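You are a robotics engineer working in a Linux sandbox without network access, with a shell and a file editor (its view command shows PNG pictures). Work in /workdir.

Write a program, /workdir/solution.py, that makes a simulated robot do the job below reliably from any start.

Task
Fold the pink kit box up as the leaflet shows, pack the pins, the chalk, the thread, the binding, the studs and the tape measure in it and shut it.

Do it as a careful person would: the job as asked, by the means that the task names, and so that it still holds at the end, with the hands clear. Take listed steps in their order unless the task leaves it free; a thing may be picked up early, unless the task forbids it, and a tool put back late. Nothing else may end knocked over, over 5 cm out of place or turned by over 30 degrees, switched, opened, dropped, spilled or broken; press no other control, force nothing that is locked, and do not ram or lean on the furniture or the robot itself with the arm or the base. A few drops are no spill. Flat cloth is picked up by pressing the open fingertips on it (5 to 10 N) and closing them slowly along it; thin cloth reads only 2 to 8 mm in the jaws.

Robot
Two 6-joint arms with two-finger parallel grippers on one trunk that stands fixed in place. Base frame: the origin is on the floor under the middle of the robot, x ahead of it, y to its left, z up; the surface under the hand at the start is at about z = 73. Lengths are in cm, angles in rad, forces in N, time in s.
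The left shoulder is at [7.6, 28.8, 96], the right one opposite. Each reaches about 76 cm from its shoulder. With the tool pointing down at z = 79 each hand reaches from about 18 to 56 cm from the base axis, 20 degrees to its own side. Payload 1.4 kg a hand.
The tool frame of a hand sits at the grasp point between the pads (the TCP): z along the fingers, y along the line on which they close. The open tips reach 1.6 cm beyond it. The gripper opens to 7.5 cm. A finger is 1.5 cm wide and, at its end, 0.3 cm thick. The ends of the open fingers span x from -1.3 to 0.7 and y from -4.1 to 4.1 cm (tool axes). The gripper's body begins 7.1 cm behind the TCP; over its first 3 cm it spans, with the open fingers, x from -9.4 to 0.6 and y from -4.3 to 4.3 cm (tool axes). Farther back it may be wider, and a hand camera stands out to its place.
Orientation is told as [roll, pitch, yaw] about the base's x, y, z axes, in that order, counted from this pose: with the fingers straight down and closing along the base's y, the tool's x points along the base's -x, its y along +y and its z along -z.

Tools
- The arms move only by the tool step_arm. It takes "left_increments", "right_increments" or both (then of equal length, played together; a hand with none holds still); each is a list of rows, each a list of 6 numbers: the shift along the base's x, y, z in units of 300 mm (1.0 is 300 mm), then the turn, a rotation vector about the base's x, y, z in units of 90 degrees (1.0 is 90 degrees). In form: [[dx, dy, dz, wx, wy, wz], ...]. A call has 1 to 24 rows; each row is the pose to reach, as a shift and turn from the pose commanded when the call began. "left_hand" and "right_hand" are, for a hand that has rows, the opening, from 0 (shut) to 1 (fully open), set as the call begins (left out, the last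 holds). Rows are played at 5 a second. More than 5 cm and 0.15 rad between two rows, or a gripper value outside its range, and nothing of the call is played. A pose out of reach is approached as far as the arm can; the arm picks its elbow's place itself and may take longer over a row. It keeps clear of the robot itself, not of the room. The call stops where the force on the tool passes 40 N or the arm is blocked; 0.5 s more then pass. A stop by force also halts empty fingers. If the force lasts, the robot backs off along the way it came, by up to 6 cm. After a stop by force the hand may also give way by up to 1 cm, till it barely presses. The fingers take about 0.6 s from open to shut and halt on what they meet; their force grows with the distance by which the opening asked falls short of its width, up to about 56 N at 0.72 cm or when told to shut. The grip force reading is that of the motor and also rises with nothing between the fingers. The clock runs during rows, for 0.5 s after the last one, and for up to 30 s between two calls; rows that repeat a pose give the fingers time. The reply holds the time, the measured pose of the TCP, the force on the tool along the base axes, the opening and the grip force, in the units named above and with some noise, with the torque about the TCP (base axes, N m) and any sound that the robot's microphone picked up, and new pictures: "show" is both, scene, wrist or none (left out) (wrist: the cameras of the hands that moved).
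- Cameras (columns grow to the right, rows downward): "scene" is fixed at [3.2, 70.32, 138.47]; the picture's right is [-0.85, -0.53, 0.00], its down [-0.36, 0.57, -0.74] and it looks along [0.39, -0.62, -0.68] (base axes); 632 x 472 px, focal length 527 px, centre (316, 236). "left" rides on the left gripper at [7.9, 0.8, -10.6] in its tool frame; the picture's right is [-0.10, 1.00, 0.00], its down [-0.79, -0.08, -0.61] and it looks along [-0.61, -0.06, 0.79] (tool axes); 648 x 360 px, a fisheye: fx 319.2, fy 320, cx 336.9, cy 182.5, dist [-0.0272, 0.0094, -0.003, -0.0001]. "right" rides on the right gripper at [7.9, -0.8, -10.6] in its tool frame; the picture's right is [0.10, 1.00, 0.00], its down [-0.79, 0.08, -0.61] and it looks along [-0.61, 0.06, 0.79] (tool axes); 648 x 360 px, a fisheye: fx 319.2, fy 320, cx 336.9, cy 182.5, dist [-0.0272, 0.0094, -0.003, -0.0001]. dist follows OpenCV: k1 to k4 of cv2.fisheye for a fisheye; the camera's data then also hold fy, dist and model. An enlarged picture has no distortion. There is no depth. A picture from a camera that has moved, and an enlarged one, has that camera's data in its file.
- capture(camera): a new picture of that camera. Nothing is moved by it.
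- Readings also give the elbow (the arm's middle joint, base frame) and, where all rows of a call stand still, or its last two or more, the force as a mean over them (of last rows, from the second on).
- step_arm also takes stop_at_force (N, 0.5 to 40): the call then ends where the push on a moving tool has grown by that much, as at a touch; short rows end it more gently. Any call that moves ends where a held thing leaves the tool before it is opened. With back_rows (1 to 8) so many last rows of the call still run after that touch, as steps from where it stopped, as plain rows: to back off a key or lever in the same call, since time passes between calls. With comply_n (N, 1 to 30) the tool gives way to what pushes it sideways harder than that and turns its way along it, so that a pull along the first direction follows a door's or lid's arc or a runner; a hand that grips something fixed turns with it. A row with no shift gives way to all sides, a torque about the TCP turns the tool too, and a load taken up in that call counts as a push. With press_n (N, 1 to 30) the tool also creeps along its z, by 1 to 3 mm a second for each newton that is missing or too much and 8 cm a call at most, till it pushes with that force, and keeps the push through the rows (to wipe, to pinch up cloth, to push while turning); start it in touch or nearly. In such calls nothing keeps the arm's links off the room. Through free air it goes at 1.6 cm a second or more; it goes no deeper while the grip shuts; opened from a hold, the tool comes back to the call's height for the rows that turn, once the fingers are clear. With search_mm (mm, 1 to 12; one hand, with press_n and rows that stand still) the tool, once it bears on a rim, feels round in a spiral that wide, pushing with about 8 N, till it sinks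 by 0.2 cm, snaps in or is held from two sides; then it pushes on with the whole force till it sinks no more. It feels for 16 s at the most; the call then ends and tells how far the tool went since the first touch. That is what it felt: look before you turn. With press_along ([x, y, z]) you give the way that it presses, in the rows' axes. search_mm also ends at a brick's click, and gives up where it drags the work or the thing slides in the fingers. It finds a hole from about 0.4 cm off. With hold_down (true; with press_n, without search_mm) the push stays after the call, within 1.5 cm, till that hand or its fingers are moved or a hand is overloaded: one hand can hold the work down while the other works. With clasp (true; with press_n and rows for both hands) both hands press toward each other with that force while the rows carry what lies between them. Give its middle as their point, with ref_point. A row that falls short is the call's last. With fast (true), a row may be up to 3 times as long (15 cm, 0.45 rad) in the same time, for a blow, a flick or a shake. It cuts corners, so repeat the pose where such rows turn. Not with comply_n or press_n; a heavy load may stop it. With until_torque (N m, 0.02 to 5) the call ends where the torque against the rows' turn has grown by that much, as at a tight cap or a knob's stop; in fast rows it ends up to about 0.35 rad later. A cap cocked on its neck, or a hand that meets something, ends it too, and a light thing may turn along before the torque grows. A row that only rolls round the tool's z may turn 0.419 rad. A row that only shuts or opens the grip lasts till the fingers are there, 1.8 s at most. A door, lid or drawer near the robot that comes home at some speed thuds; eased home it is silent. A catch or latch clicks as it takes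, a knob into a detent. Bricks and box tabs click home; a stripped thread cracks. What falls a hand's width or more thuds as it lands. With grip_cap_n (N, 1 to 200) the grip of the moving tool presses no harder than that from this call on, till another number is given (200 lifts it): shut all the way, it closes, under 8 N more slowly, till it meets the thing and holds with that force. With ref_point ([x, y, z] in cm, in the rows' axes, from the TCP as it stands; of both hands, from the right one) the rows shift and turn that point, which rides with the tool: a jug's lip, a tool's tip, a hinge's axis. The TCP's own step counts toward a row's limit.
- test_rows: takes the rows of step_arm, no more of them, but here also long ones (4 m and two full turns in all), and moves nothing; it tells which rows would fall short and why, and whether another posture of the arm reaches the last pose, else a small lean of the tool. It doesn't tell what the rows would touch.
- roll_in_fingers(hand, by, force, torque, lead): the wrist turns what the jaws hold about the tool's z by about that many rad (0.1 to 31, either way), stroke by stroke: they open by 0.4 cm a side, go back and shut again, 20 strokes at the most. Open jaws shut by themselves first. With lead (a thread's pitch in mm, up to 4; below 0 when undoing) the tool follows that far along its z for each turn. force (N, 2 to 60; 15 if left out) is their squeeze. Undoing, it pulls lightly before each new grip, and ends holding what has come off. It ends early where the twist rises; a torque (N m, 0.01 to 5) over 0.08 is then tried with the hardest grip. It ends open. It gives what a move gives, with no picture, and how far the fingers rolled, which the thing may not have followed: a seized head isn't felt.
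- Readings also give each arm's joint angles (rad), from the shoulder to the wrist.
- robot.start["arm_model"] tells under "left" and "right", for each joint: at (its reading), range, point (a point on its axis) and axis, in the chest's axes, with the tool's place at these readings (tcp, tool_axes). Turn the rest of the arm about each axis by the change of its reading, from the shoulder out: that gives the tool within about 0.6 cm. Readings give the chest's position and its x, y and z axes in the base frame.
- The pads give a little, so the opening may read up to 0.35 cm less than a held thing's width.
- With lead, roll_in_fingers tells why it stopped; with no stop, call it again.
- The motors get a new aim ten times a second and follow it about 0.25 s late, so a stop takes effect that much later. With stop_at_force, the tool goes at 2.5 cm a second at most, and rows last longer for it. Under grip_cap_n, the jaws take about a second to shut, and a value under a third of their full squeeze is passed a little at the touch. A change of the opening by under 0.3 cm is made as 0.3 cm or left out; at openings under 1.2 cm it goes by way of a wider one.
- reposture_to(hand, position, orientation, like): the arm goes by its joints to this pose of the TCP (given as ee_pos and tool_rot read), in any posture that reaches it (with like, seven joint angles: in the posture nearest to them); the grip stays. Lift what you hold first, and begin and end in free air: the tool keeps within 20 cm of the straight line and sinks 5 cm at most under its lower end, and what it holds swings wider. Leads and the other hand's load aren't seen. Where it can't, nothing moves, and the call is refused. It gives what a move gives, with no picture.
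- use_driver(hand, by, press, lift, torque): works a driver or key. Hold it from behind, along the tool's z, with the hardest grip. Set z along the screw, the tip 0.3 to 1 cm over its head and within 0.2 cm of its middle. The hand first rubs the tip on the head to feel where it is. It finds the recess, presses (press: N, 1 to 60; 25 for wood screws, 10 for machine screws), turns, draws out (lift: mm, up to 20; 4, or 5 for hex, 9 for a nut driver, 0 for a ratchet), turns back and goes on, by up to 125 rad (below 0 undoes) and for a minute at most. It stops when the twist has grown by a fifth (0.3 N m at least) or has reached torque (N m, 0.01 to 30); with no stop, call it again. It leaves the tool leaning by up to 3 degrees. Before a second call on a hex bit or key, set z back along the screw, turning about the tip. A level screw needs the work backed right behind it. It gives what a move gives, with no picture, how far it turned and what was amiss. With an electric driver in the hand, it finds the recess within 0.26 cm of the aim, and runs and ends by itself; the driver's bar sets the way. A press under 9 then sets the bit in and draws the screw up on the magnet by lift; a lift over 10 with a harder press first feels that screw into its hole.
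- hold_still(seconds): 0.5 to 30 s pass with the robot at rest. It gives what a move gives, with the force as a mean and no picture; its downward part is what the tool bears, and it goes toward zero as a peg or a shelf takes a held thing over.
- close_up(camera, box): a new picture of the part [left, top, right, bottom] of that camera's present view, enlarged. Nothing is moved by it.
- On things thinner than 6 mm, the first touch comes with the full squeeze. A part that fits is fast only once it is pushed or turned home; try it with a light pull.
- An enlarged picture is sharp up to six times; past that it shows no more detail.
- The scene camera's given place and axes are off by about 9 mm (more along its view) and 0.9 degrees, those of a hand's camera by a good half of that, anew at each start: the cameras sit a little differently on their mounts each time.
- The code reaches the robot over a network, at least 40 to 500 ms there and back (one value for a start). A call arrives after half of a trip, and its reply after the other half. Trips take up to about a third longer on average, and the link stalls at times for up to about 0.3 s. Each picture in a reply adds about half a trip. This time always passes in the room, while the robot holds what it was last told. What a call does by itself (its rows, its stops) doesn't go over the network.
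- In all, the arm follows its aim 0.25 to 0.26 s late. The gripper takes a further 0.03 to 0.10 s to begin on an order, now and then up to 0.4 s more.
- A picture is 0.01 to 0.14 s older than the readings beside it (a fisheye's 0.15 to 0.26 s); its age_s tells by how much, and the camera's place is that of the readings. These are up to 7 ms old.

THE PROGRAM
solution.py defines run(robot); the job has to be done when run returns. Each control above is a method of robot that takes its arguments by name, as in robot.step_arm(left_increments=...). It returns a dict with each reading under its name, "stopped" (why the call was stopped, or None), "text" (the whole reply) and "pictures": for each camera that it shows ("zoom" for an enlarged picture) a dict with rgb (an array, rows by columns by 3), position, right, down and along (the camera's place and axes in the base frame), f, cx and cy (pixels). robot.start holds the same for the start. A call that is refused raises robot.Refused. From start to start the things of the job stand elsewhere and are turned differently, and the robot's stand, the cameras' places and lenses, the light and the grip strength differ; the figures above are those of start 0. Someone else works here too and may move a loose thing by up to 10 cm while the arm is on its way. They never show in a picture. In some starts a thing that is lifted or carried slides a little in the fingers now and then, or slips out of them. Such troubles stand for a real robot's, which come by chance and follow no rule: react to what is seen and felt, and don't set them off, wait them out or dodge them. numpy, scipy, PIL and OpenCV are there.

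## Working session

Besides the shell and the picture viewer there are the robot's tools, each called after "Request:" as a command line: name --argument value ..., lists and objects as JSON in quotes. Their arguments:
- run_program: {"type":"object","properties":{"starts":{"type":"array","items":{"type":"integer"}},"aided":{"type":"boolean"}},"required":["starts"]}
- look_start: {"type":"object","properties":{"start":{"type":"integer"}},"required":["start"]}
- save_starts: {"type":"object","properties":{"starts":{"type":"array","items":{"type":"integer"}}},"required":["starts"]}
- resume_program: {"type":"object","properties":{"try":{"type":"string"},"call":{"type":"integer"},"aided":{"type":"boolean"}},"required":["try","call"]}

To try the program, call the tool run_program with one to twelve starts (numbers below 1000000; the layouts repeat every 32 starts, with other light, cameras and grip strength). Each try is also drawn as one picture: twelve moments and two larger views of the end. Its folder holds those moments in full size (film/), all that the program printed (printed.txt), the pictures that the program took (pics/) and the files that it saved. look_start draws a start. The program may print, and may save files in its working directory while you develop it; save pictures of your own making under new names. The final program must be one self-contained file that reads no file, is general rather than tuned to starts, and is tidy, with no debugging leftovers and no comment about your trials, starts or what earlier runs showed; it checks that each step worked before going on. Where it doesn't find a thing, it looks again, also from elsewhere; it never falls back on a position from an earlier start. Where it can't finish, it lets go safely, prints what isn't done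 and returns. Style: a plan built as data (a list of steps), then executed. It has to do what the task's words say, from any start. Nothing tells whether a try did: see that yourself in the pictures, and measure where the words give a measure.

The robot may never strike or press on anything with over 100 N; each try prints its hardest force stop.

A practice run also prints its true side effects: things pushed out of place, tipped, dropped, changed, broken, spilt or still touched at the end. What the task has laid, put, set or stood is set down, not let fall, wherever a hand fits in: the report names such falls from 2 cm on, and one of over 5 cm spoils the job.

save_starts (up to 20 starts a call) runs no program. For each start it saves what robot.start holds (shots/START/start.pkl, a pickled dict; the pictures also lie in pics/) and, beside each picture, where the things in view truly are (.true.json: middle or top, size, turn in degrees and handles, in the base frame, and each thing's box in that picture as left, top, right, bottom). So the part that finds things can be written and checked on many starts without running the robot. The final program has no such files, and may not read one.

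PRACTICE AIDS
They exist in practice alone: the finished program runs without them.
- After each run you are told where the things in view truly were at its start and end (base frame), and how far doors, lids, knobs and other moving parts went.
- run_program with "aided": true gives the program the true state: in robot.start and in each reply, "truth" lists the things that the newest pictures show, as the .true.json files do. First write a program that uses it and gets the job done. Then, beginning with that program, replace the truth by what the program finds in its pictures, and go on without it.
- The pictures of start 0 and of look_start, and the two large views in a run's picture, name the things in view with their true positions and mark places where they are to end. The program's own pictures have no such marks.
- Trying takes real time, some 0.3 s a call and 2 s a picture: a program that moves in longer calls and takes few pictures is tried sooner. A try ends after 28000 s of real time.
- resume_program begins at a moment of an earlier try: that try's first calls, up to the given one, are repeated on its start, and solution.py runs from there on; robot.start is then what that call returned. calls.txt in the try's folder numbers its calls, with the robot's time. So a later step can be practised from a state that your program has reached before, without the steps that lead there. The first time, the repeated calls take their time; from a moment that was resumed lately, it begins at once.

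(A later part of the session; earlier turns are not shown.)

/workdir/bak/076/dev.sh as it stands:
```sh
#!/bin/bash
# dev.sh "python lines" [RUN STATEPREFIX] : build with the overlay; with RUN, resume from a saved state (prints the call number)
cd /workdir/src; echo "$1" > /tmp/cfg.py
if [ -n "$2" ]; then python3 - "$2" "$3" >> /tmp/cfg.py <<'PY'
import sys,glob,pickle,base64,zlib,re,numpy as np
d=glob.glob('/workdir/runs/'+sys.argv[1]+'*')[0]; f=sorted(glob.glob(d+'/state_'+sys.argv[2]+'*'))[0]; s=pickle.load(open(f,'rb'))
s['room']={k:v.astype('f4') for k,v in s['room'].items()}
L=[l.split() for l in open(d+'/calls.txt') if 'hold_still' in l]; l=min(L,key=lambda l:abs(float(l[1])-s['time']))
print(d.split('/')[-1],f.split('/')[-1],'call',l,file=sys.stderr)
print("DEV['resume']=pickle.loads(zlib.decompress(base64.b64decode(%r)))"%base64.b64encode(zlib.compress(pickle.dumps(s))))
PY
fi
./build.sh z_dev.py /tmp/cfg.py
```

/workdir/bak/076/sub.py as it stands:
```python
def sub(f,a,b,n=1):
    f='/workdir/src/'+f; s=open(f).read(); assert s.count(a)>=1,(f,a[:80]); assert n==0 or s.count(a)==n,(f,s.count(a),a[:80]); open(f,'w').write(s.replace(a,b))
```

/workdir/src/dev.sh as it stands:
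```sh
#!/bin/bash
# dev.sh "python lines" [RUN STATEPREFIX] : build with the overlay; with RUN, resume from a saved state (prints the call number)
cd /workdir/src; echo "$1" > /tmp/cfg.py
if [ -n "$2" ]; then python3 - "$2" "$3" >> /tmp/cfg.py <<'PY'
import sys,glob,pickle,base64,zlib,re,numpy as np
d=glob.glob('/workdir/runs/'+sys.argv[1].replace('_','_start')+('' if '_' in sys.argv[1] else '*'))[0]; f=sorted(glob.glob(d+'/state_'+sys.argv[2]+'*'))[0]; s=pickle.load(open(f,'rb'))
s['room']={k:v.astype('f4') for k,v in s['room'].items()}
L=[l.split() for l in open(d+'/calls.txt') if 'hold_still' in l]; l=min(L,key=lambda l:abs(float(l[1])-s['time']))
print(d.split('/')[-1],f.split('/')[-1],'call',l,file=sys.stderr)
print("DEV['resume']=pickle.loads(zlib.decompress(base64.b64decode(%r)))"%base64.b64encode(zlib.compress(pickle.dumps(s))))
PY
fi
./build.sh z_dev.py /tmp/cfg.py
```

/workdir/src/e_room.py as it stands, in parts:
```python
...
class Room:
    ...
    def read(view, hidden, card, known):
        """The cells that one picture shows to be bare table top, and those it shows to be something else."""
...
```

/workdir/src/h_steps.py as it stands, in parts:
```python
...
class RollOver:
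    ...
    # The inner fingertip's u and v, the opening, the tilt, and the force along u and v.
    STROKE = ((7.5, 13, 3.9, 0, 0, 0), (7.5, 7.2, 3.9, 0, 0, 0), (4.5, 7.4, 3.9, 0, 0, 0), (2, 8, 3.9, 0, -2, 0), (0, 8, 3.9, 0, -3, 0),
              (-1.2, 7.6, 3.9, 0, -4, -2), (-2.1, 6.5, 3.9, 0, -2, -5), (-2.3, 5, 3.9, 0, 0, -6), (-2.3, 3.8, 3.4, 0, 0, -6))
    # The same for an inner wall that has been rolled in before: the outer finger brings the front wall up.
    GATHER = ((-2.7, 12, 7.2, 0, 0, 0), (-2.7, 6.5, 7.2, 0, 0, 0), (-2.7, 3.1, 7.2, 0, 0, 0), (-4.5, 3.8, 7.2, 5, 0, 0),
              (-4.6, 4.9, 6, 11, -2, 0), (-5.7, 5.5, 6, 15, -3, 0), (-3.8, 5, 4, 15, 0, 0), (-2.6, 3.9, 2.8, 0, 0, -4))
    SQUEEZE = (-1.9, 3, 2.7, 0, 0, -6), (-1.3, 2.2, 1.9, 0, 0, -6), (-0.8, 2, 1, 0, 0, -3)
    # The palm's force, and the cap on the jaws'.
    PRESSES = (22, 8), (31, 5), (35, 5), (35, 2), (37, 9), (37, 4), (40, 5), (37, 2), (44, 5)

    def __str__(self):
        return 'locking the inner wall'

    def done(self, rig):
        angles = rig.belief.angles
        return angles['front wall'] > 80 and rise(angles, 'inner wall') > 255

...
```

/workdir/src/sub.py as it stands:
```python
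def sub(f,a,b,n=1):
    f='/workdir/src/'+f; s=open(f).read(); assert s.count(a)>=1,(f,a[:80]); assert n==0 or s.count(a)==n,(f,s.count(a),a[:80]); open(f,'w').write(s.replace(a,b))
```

```bash
cd /workdir; cat src/j_lid.py src/k_plan.py src/z_dev.py
```

```text
# ---------------------------------------------------------------- shutting the lid

def lid_point(total, along=LID):
    """A point on the lid, as (y, z) of the box, when lid and back wall share this angle as they do of themselves."""
    return (HALF_WIDTH, CARD / 2) + WALL * polar(np.interp(total, (0, 60, 105), (0, 48, 90))) + along * polar(total)


def lid_angles(total):
    wall = float(np.interp(total, (0, 60, 105), (0, 48, 90)))
    return {'back wall': wall, 'lid': total - wall}


def behind(facing, x=0):
    return Section((x, 0), (0, 1), facing)


def before(facing, x=0):
    return Section((x, 0), (0, -1), facing)


@dataclass(frozen=True)
class CreaseLid:
    """Lift the lid by its flap, then push it upright from behind, while the other hand presses on what is packed."""
    tries = 3
    outcome = {'back wall': 50, 'lid': 15}

    def __str__(self):
        return 'raising the back wall'

    def done(self, rig):
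        return rise(rig.belief.angles, 'lid') >= 55

    @staticmethod
    def lifting(section, grasp, total):
        flap = total + grasp.rest + 4
        return section.tip(lid_point(total) + grasp.radius * polar(flap), 90 - flap)

    @staticmethod
    def pushing(section, total, back=0.0):
        """The flank of the shut fingers against the lid's edge, their tips well behind the lid."""
        tilt = np.interp(total, (16, 40, 100, 180), (15, 25, 35, 10))
        flank, depth = max(total, 109 - tilt), np.interp(total, (16, 25, 85, 120), (4.5, 5.7, 3.4, 4))
        return section.tip(lid_point(total) - depth * polar(flank) + (0.4 + back) * polar(flank - 90), tilt)

    def ways(self, rig, angles):
        """Only such as leave the box where it can be shut, for it is hard to move once the lid is up."""
        ways = []
        for shut in Shut().ways(rig, angles):
            section = shut.choice[0]
            grasp = Grasp(Section.across('lid flap', section.facing), FLAP, angles['lid flap'])
            aims = [self.pushing(section, 20, 1.5), self.pushing(section, 120), self.pushing(section, 62, 3).backed(6),
                    self.lifting(section, grasp, 66)]
            press = before(-section.facing, THINGS['studs'].slot[0]).tip((-THINGS['studs'].slot[1], 2.1), 28, force=(0, -10))
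            ways.append(Way((section, grasp), shut.left + grasp.aims() + aims, shut.right + [press.shifted(7 * UP), press],
                            stance=press.shifted(0)))
        return ways

    def perform(self, rig, way):
        section, grasp = way.choice
        rig.hold_down(way, 10)
        if rise(rig.belief.angles, 'lid') < 16:
            self.lift(rig, way)
        total = rise(rig.belief.angles, 'lid')
        if total < 16:
            raise Trouble('the lid has not come up')
        start = self.pushing(section, total, 1.5)
        rig.fly('left', start.shifted(9 * UP + 2 * Y).within(rig.frame).pose, 0)
        rig.follow('left', [start.shifted(3 * UP + Y), start], pace=2, free=True)
        rig.follow('left', [self.pushing(section, angle) for angle in np.linspace(total, 120, 24)], pace=1)
        rig.wait(12)
        rig.follow('left', [self.pushing(section, angle) for angle in np.linspace(120, 62, 10)], pace=2)
        rig.follow('left', [self.pushing(section, 62, 3), self.pushing(section, 62, 3).backed(6)], pace=2)
        rig.lift_holder(way)
        rig.belief.expect(self.outcome, 8)
        rig.look('right', 'scene', doubts=[lid_angles(total)])

    def lift(self, rig, way):
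        section, grasp = way.choice
        rig.approach('left', grasp.above(), 3.3, way)
        grasp = replace(grasp, rest=rig.belief.angles['lid flap'])
        grasp.take(rig)
        rig.follow('left', [self.lifting(section, grasp, total) for total in np.linspace(0, 66, 12)])
        rig.wait(15)
        rig.follow('left', [self.lifting(section, grasp, total) for total in np.linspace(66, 30, 6)])
        rig.grip('left', 3)
        rig.follow('left', [self.lifting(section, grasp, 30).backed(6)], pace=2, rest=2)
        rig.belief.expect(lid_angles(28))
        rig.look('left', 'scene', doubts=[lid_angles(0)])


@dataclass(frozen=True)
class Shut:
    """The left hand brings the lid over; the right straddles its front edge, bends the flap in and presses it home."""
    tries = 4
    outcome = {}
    KEPT = 153
    # The lid's and the flap's angle, and how far down the flap the outer fingertip is.
    TUCK = (66, 66, 3.4), (66, 82, 3.2), (66, 96, 3), (67, 106, 2.9), (69, 109, 2.8), (73, 108, 2.8), (78, 107, 2.7)

    def __str__(self):
        return 'shutting the lid'

    def done(self, rig):
        return rise(rig.belief.angles, 'lid') > 173

    @staticmethod
    def keeping(section, total, force=0):
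        """The open jaws with one tip on the lid and the other behind the back wall."""
        tip = lid_point(total, 6.3) + 0.4 * polar(total - 90)
        tilt = min(52, np.degrees(np.arccos(min(1, (8.55 - tip[0]) / JAWS)))) if total > 120 else 52
        return section.tip(tip, tilt, -JAWS / 2, force * polar(total + 90))

    @staticmethod
    def on_lid(lid, back=2.5):
        return (-HALF_WIDTH, WALL + CARD / 2) + (LID - back) * polar(90 - lid) + CARD / 2 * polar(180 - lid)

    def pressing(self, section, lid, tilt, width):
        return section.tip(self.on_lid(lid), tilt, -width / 2)

    def straddling(self, section, lid, flap, radius):
        """One fingertip on the lid and the other on the flap: the aim and the opening."""
        tip = self.on_lid(lid, 0) + radius * polar(90 - lid - flap) + CARD / 2 * (polar(180 - lid - flap) - polar(180 - lid))
        across = tip - self.on_lid(lid)
        return section.tip(tip, -np.degrees(np.arctan2(across[1], across[0])), norm(across) / 2), norm(across)

    def ways(self, rig, angles):
        ways = []
        for facing in (1, -1):
            back, front = behind(facing), before(-facing, facing)
            left = [self.keeping(back, 50).backed(12), self.keeping(back, 50), self.keeping(back, 110, 4), self.keeping(back, self.KEPT, 4)]
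            right = [front.tip((10.3, 9), 50), front.tip((8.5, 3.9), 50), self.pressing(front, 54, 15, JAWS).shifted(3 * UP),
                     self.straddling(front, *self.TUCK[3])[0], self.pressing(front, 94, 0, 5)]
            ways.append(Way((back, front), left, right))
        return ways

    def perform(self, rig, way):
        back, front = way.choice
        self.bring_over(rig, way)
        self.tuck(rig, front)
        rig.wait(15)
        kept, pressed = self.keeping(back, self.KEPT), self.pressing(front, 91, 0, rig.width('right'))
        rig.follow('left', [kept.shifted(Y + 2 * UP), kept.shifted(4 * Y + 9 * UP)], pace=1.5)
        rig.follow('right', [pressed.shifted(3 * UP), pressed.shifted(13 * UP - 3 * Y)], pace=1.5)
        rig.wait(5)
        rig.belief.expect({'back wall': 89, 'lid': 91, 'lid flap': 86}, 4)
        rig.belief.loosen(0.5, 1, 0)
        rig.look('right', 'left', 'scene', doubts=[{'back wall': wall, 'lid': lid, 'lid flap': 50} for wall, lid in ((55, 48), (83, 62), (86, 78))])

    def bring_over(self, rig, way):
        """Push the lid over, with the right hand's fingers before the front wall so that the box does not slide."""
        back, front = way.choice
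        rig.approach('right', way.right[0], 0, way)
        rig.follow('right', [front.tip((10.3, 3.9), 50)], pace=2, free=True)
        rig.follow('right', [way.right[1]], pace=0.7)
        total = min(rise(rig.belief.angles, 'lid') - 6, 130)
        rig.fly('left', self.keeping(back, total).backed(12).within(rig.frame).pose, JAWS)
        rig.follow('left', [self.keeping(back, total)], pace=1.5)
        rig.follow('left', [self.keeping(back, angle, np.interp(angle, (65, 100), (0, 3))) for angle in np.linspace(total, self.KEPT, 24)])
        rig.follow('right', [front.tip((12.3, 5), 50), front.tip((16.3, 14), 30)], pace=2)
        rig.follow('right', [way.right[2].shifted(-6 * Y), way.right[2]], width=JAWS, free=True)
        rig.belief.expect({'back wall': 90, 'lid': self.KEPT - 90})
        rig.look('right', 'scene')

    def tuck(self, rig, front):
        """The box gives way with the left hand's tip behind it, and the right hand makes up for that and for its own lag."""
        lag = 0 * UP

        def steer(aim, width):
            give = carried(rig.local('left'), [(0, s * JAWS / 2, TIP) for s in (1, -1)])[:, 1].max() + 0.1 - HALF_WIDTH
            aim = aim.shifted(np.clip(give, 0, 2) * Y)
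            rig.follow('right', [aim.shifted(lag)], pace=0.5, width=width, cap=200, rest=2)
            miss = (aim.pose - rig.local('right'))[:3, 3]
            lag[:] = np.clip(lag + 0.9 * miss, -2, 2)
            return -miss[2]

        rig.follow('right', [self.pressing(front, lid, tilt, JAWS) for lid, tilt in np.linspace((54, 15), (66, 10), 4)], pace=1.5)
        steer(*self.straddling(front, 66, min(rig.belief.angles['lid flap'], 60) - 10, 3.5))
        for stage in self.TUCK:
            aim, width = self.straddling(front, *stage)
            steer(aim, width)
        if steer(*self.straddling(front, 82, 101, 1.8)) > 0.9:
            raise Trouble('the flap has come down on the front wall')
        lag[:] = 0
        for lid, tilt, width in ((85, 8, 3.6), (88, 0, 5), (91, 0, 5), (91, 0, 5)):
            steer(self.pressing(front, lid, tilt, width), width)


# ---------------------------------------------------------------- the job

class Bench(Site):
    """The site, with what is known of the things to pack."""

    def __init__(self, robot):
        super().__init__(robot)
        self.sights = []

    def foot_at(self, place):
        """The height above the table of what lies under a place."""
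        if card_gap(self.belief.frames(), np.array([*place[:2], TABLE + CARD / 2])) < 0.1:
            return CARD
        return BOARD if self.room is None or lookup(self.room.to_board, place[None])[0] < 0 else 0

    def spot_thing(self, name, views, miss, within=14):
        """Note where these views show a thing, if any does; its yaw stays as near as it can to what it was."""
        fits = [fit for view in views for fit in find_thing(view, THINGS[name], self.foot_at)
                if fit[0] < miss and (name not in self.things or norm(fit[1][:2] - self.things[name][0][:2]) < within)]
        if not fits:
            return False
        _, spot, foot = min(fits, key=lambda fit: fit[0])
        yaw = self.things[name][0][2] if name in self.things else 0
        self.things[name] = np.array([*spot[:2], yaw if THINGS[name].round else yaw + wrap(2 * (spot[2] - yaw)) / 2]), foot
        x, y, _ = carried(np.linalg.inv(self.frame), [(*spot[:2], TABLE)])[0]
        self.packed.pop(name, None)
        if abs(x) < 9.2 and abs(y) < 6.6:
            self.packed[name] = np.array([x, y, spot[2] - self.belief.spot[2]])
        return True

    def view(self, camera):
        shot = self.picture(camera)
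        return self.belief.true_view(shot.view, shot.tool)

    def locate(self, name, hand, miss=0.3):
        """Measure with a hand's camera where a thing lies, and return how far that is from where it was thought to be."""
        old = self.things[name][0]
        if self.spot_thing(name, [self.view(hand)], miss):
            return norm((self.things[name][0] - old) * (1, 1, 0.08))
        self.hunt(name)
        return np.inf

    def hunt(self, name):
        """Look for a thing from above where it last was, then all over the table."""
        targets = [self.things[name][0][:2]] if name in self.things else []
        for target in targets + [(x, y) for y in (-20, 0, 20, -35, 35) for x in (52, 32)]:
            hand = 'right' if target[1] < 5 else 'left'
            self.park(OTHER[hand])
            for T in self.viewpoints(hand, np.array(target), 1, (15,)):
                self.fly(hand, T, JAWS, floor=5)
                if self.spot_thing(name, [self.view(hand), self.view('scene')], 0.3, np.inf):
                    return
        raise Trouble(f'the {name} cannot be found')

    def carry(self, hand, name, lifted, above, put):
        """Carry the gripped thing up, over to an aim above the box and down, and let go of it there."""
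        width = self.width(hand)
        self.move(hand, lifted, pace=2)
        if self.width(hand) > width - 1:
            self.fly(hand, above.within(self.frame).pose, floor=3)
        if self.width(hand) > width - 1:
            self.look(hand)
            self.follow(hand, [put.shifted(2.2 * UP)], pace=1.5, free=True)
            self.follow(hand, [put], pace=0.6)
        if self.width(hand) < width - 1:
            self.hunt(name)
            raise Trouble(f'the {name} slipped out')
        self.grip(hand, width + 1)
        self.follow(hand, [above], pace=2, rest=2)
        self.things[name] = np.array([*carried(self.frame, [(*THINGS[name].slot, 0)])[0, :2], self.belief.spot[2] + 90]), CARD
        self.packed[name] = np.array([*THINGS[name].slot, 90])

    def viewpoints(self, hand, target, count, heights):
        """Poses, as unlike each other as may be, from which a hand's camera looks at a place on the table."""
        height, lean, azimuth, roll = np.array(list(product(heights, (0, 18, 36), range(0, 360, 45), range(0, 360, 30)))).T
        ahead = np.c_[polar(azimuth), 0 * azimuth]
        axes = axes_of(ahead * polar(lean)[:, 1:] - UP * polar(lean)[:, :1], -ahead) @ rot(UP, roll[:, None])
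        eye, sight = axes @ (7.9, 0, -10.6), axes @ (-0.61, 0, 0.79)
        places = (*target, TABLE) - eye + sight * ((height + eye[:, 2]) / np.minimum(sight[:, 2], -0.1))[:, None]
        poses = pose(places, axes)[sight[:, 2] < -0.5]
        q = joints(hand, poses)
        poses = poses[(joint_room(q) > 0.15) & (abs(q[:, 0]) < 1.22) & (self.clearances(hand, poses).min(0) > 2.5)]
        chosen, q = [], joints(hand, poses)
        novelty = -poses[:, 2, :3] @ (-0.61, 0, 0.79)
        for _ in range(min(count, len(poses))):
            chosen.append(novelty.argmax())
            novelty = norm(q[:, None] - q[chosen]).min(1)
        return poses[sorted(chosen, key=lambda k: q[k, 5])]

    def chart(self, *cameras):
        """Look at the box, and add the pictures to the map of the table and the things on it."""
        shots = [self.picture(camera) for camera in cameras]
        if not self.belief.spot.any():
            self.belief.expect_spot(self.search([self.belief], shots).belief.spot)
        self.see(shots)
        self.sights += [(self.belief.true_view(shot.view, shot.tool), shot.hidden) for shot in shots]
        for name in THINGS:
            self.spot_thing(name, [view for view, _ in self.sights[-len(shots):]], 0.2 if name in self.things else 0.5)
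        self.room = Room(self.sights, self.belief.frames(), np.array([spot[:2] for spot, _ in self.things.values()]))

    def survey(self):
        """Find everything, and learn the errors of the arms and cameras by viewing the flat blank from several sides."""
        for hand in HANDS:
            shot = self.picture(hand)
            self.belief.see_fingers(shot.view, shot.tool)
        self.chart('scene', *HANDS)
        for hand in HANDS:
            self.park(hand)
        self.chart('scene')
        for hand, y, count in (('right', 7, 4), ('left', -6, 3), ('left', 14, 3)):
            self.park(OTHER[hand])
            target = min(carried(self.frame, [(x, y + dy, 0) for x in (-6, 6) for dy in (-8, 8)])[:, :2],
                         key=lambda place: norm(place - SHOULDER[hand][:2]))
            for T in self.viewpoints(hand, target, count, (9, 13)):
                self.fly(hand, T, floor=4)
                self.chart(hand)
        for name in THINGS:
            if name not in self.things:
                self.hunt(name)

    def find_again(self):
        """Look at the box from high up with each hand in turn, and find it wherever it is and however its lid stands."""
        shots = []
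        for hand in HANDS:
            self.park(OTHER[hand])
            for T in self.viewpoints(hand, self.belief.spot[:2], 2, (24, 28)):
                self.fly(hand, T, floor=15)
                shots.append(self.picture(hand))
        self.see(shots, [lid_angles(total) for total in (0, 25, 50, 75, 100)] if self.packed else [])

    def retreat(self):
        """Let go of the card and take both hands up and away, whichever can go first."""
        for hand in 2 * HANDS:
            if not self.parked(hand):
                with suppress(Trouble):
                    here = Aim(self.tool(hand))
                    self.move(hand, [here], pace=2, width=max(3, self.width(hand) + 1), rest=2)
                    if self.clearances(hand, here.pose)[2:].min() < 2:
                        self.move(hand, [here.backed(4), here.backed(4).shifted(4 * UP)], pace=1.5)
                with suppress(Trouble):
                    self.park(hand)


def make_plan(first, second):
    """The leaflet's steps, then the packing, then the lid; first and second name the two sides."""
    on_lid = tuple(product((0, 6, -6), (13, 20, 4)))
    at_the_ends = (0, -3), (0, 26), (7, 30), (-7, 30), (7, 22), (-7, 22), (5, -3), (-5, -3)
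    plan = []
    for side in (first, second):
        plan += [Prise(f'{side} side', 1.2), Fold(f'{side} side', 146, 76)]
    plan += [Ear(f'{side} front ear', on_lid, 16) for side in (first, second)]
    plan += [Prise('inner wall', 0.4, 37), RaiseFront(), RollOver()]
    plan += [Ear(f'{side} back ear', at_the_ends, 10) for side in (first, second)]
    for side in (first, second):
        plan += [Prise(f'{side} wing', 1.0), Fold(f'{side} wing', 156, 87)]
    plan += [Prise('lid flap', 1.0), Fold('lid flap', 102, 52)]
    plan += [Pack(name) for name in THINGS]
    return plan + [CreaseLid(), Shut()]


def best_plan(rig):
    """The plan that begins with the side that is easier to get at."""
    spots, cost, _ = rig.routes(rig.handles())
    return max(make_plan('left', 'right'), make_plan('right', 'left'), key=lambda plan: rig.best_spot(spots, cost, plan[:2])[0])


def execute(rig, plan, at=0):
    """Do each step until it is seen to be done, going back to the one before if that has come undone."""
    while at < len(plan):
        step = plan[at]
        if step.done(rig):
            at += 1
        elif at and not plan[at - 1].done(rig):
            at -= 1
        elif rig.tries[step] == step.tries:
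            return plan[at:]
        else:
            rig.tries[step] += 1
            try:
                step.perform(rig, rig.prepare([later for later in plan[at:] if not later.done(rig)]))
            except Trouble as trouble:
                print(f'While {step}: {trouble}')
                recover(rig)
    return []


def recover(rig):
    for _ in range(3):
        try:
            rig.retreat()
            rig.belief.loosen(0.7, 2, 4)
            rig.find_again()
            return
        except Trouble as trouble:
            print(f'While drawing back: {trouble}')


def run(robot):
    rig = Bench(robot)
    try:
        rig.survey()
        left = execute(rig, best_plan(rig))
    except Trouble as trouble:
        left = [f'everything ({trouble})']
    with suppress(Trouble):
        rig.retreat()
    print('Not done: ' + ', '.join(map(str, left)) if left else 'The box is folded, packed and shut.')


# ================================================================ development overlay
import pickle, time, base64, zlib
np.set_printoptions(precision=1, suppress=True, linewidth=200)
TRUTH, SEEN, LOG = {}, {}, []
DEV = dict(verbose=1, resume=None, stop=None, zoom=())
_call, _see, _mended = Rig.call, Rig.see, Fit.mended
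def short(n): return ''.join(w[0] for w in n.split())
def dev_call(self, name, **kw):
    r = _call(self, name, **kw)
    for t in r.get('truth', []):
        n = t['name'].replace('pink kit box ', '').replace('lid wing', 'wing'); TRUTH[n] = t; SEEN[n] = self.reply['time']
    if 'click' in r['text'] or 'thud' in r['text']: note(self, [l for l in r['text'].split('\n') if 'click' in l or 'thud' in l])
    if name == 'step_arm' and (r['stopped'] or 'short' in r['text']): note(self, 'STOP', r['stopped'], [l[:150] for l in r['text'].split('\n') if 'short' in l])
    return r
def note(rig, *a): print(f"{rig.reply['time']:.0f}", *a, file=open('detail.txt', 'a'))
def dev_mended(self, shots):
    f = _mended(self, shots); DEV['fit'] = f"{f.share:.2f}" + ('' if f is self else ' MENDED') + ''.join(f' !{short(n)}{a:.0f}/{s:.0f}' for n, a, s in zip(PANELS, f.agree, f.shown) if s > 10 and a < .5 * s); return f
Fit.mended = dev_mended
def status(rig):
    t = TRUTH.get('pink kit box'); s = rig.belief.spot; o = f'({s[0]:.0f},{s[1]:.0f},{wrap(s[2]):.0f})'
    if t:
        e = s - [*t['centre'][:2], t['yaw']]; e[2] = wrap(e[2]); o += f' e{e}' + (f" tilt{t['tilt']}" if t['tilt'] else '')
    for n, a in rig.belief.angles.items():
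        v = TRUTH.get(n, {}).get('now', np.nan); fresh = SEEN.get(n, -9) > rig.reply['time'] - 3
        if fresh and abs(a - v) > 6 or abs(a - rig.told.get(n, 0)) > 3.5 or (fresh and abs(v - rig.told.get(n + '!', 0)) > 3.5):
            o += f" {short(n)}={a:.0f}/{v:.0f}{'' if fresh else '?'}"; rig.told[n] = a
            if fresh: rig.told[n + '!'] = v
    return o
def dev_see(self, shots, doubts=()):
    b = self.belief.copy()
    try: return _see(self, shots, doubts)
    finally:
        note(self, 'see', ''.join(s.view.camera[0] for s in shots), DEV.get('fit'), status(self))
        LOG.append((self.reply['time'], b, [(replace(s.view, rgb=cv2.imencode('.png', s.view.rgb)[1]), s.tool, np.packbits(s.hidden)) for s in shots], doubts, self.belief.copy(), dict(TRUTH), dict(SEEN)))
        pickle.dump([(t, (b.x, b.P), [(v.__dict__, tl, h) for v, tl, h in s], d, (a.x, a.P), T, S) for t, b, s, d, a, T, S in LOG[-1:]][0], open('looks.pkl', 'ab')); LOG.clear()
Rig.call, Rig.see, Rig.told = dev_call, dev_see, {}
def peek(rig, tag, *hands, cams=('scene', 'left', 'right')):
    for c in cams: rig.call('capture', camera=c)
    t = TRUTH.get('pink kit box', {})
    note(rig, ' *', tag, np.round((np.linalg.inv(rig.frame) @ [*t['centre'], 1])[:2], 1), t.get('yaw'), t.get('tilt') or '', ' '.join(f"{short(n)}={v['now']:.0f}" for n, v in TRUTH.items() if 'now' in v and SEEN[n] > rig.reply['time'] - 1.5 and any(k in n for k in DEV.get('only', ('',)))),
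         *[f"{h[0]}: F{(rig.frame[:3, :3].T @ rig.reply[h + '_wrist_force']).round().astype(int)} w{rig.width(h)} off{(np.linalg.inv(rig.frame)[:3, :3] @ (read_pose(rig.reply, h) - rig.arms[h].aim.pose)[:3, 3])}" for h in hands])
def zoom(rig, name, size=34):
    p = View.of('scene', rig.call('capture', camera='scene')['pictures']['scene']); P = rig.frame[:3, 3] + 4 * UP
    u, v = p.project(P); w = min(315, p.focal[0] * size / 2 / norm(P - p.origin)); h = min(235, w * .75); u, v = np.clip(u, w, 632 - w), np.clip(v, h, 472 - h)
    cv2.imwrite(f"z{rig.reply['time']:05.0f}_{name}.png", rig.call('close_up', camera='scene', box=[int(u - w), int(v - h), int(u + w), int(v + h)])['pictures']['zoom']['rgb'][..., ::-1])
def save(rig, at, plan):
    rig.wait(.5)
    d = dict(at=at, first=plan[0].crease.split()[0], belief=(rig.belief.x, rig.belief.P), room=rig.room.__dict__, things=rig.things, packed=rig.packed, truth=TRUTH, time=rig.reply['time'],
             arms={h: {**a.__dict__, 'aim': a.aim.__dict__} for h, a in rig.arms.items()})
    pickle.dump(d, open(f"state_{at:02d}_{rig.reply['time']:06.1f}.pkl", 'wb'))
class Stop(BaseException): pass
_prepare, _slide, _execute, _survey, _plan = Site.prepare, Site.slide, execute, Bench.survey, best_plan
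def dev_prepare(self, steps):
    at = self.plan.index(steps[0])
    if DEV['stop'] is not None and at >= DEV['stop']: save(self, at, self.plan); raise Stop
    save(self, at, self.plan); t = self.reply['time']; way = _prepare(self, steps); c = way.choice
    if self.reply['time'] > t: save(self, at, self.plan)
    c = c[0] if isinstance(c, tuple) and isinstance(c[0], Section) else c; c = getattr(c, 'section', c); c = (np.round(c.origin, 1).tolist(), c.facing, c.pitch) if isinstance(c, Section) else c if len(str(c)) < 50 else ''
    note(self, '==', at, steps[0], c, f'{self.rate(way, self.frame[None])[0]:.1f}'); return way
def dev_slide(self, handle, path):
    note(self, 'slide', handle.choice and (handle.choice[0], handle.choice[1].section.pitch), path[0], path[-1]); _slide(self, handle, path)
def dev_execute(rig, plan):
    rig.plan = plan; return _execute(rig, plan, DEV['resume']['at'] if DEV['resume'] else 0)
Site.prepare, Site.slide, execute = dev_prepare, dev_slide, dev_execute
def dev_survey(rig):
    d = DEV['resume']
    if not d: _survey(rig); note(rig, 'things', {n: (round(float(norm(s[:2] - TRUTH[n]['centre'][:2])), 1) if n in TRUTH else s) for n, (s, f) in rig.things.items()}); return
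    rig.belief = Belief(*d['belief']); rig.room = Room.__new__(Room); rig.room.__dict__.update(d['room']); rig.things, rig.packed = d['things'], d['packed'] or {}; TRUTH.update(d['truth']); SEEN.update(dict.fromkeys(TRUTH, -9))
    for h, a in d['arms'].items(): rig.arms[h].__dict__.update(a, aim=Aim(**a['aim']))
    rig.told.update(rig.belief.angles); rig.told.update({n + '!': a for n, a in rig.belief.angles.items()})
def best_plan(rig):
    d = DEV['resume']; return make_plan(d['first'], OTHER[d['first']]) if d else _plan(rig)
Bench.survey = dev_survey
_run, _print = run, print
def print(*a, **k):
    _print(*a, **k)
    if 'file' not in k: _print(*a, file=open('detail.txt', 'a'))
def run(robot):
    try: _run(robot)
    except Stop: print('stopped')
    print('cpu', round(time.process_time()))
_move, _wait = Rig.move, Rig.wait
def traced(rig): return getattr(rig, 'tracing', False)
def dev_move(self, hand, aims, **kw):
    try:
        _move(self, hand, aims, **kw); off = (read_pose(self.reply, hand) - self.arms[hand].aim.pose)[:3, 3]
        if kw.get('free'): print(hand[0], round(self.reply['time']), *off.round(2), *np.degrees(self.arms[hand].trim).round(2), *joints(hand, self.arms[hand].aim.pose).round(2), file=open('free.txt', 'a'))
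    finally:
        if traced(self):
            import inspect; f = [x for x in inspect.stack()[1:] if x.function not in ('follow', 'grip', 'move')][0]
            if f.function not in ('fly',):
                peek(self, f"{f.function[:4]}:{f.lineno}", *DEV.get('hands', [hand]), cams=DEV.get('cams', ('scene', hand)))
                if DEV.get('zooms') and hand in DEV.get('zoomhand', HANDS): zoom(self, f'{f.lineno}', DEV['zooms'])
def dev_wait(self, s):
    _wait(self, s)
    if traced(self) and s > 1: peek(self, f'wait{s}', 'left', cams=DEV.get('cams', ('scene', 'left')))
Rig.move, Rig.wait = dev_move, dev_wait
_prep2 = Site.prepare
def dev_prepare2(self, steps):
    self.tracing = False
    if DEV.get('once') and self.__dict__.setdefault('begun', []).count(steps[0]) >= DEV['once']: save(self, self.plan.index(steps[0]), self.plan); raise Stop
    way = _prep2(self, steps); self.__dict__.setdefault('begun', []).append(steps[0]); self.tracing = self.plan.index(steps[0]) in DEV.get('trace', ()); return way
Site.prepare = dev_prepare2
_spot = Bench.spot_thing
def dev_spot(self, name, views, miss, *a):
    ok = _spot(self, name, views, miss, *a)
    if hasattr(self, 'plan'):
        t = TRUTH.get(name); s = self.things.get(name, [0 * UP])[0]; fits = [round(f[0], 2) for v in views for f in find_thing(v, THINGS[name], self.foot_at)]
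        note(self, ' thing', name, ok, np.array(fits).round(2).tolist(), t and np.r_[s[:2] - t['centre'][:2], wrap(2 * (s[2] - t['yaw'])) / 2 * (not THINGS[name].round)], t and t['tilt'] or '', self.packed.get(name, ''))
    return ok
Bench.spot_thing = dev_spot
```

```bash
cd /workdir/src; python3 - <<'E'
exec(open('sub.py').read())
sub('h_steps.py',"PRESSES = (22, 8), (31, 5), (35, 5), (35, 2), (37, 9), (37, 4), (40, 5), (37, 2), (44, 5)",
 "PRESSES = (22, 8), (30, 5), (30, 200), (32, 3), (18, 200), (34, 3), (35, 200), (36, 3), (37, 5)")
E
./dev.sh "DEV.update()"
```

```text
2439 ../solution.py
```

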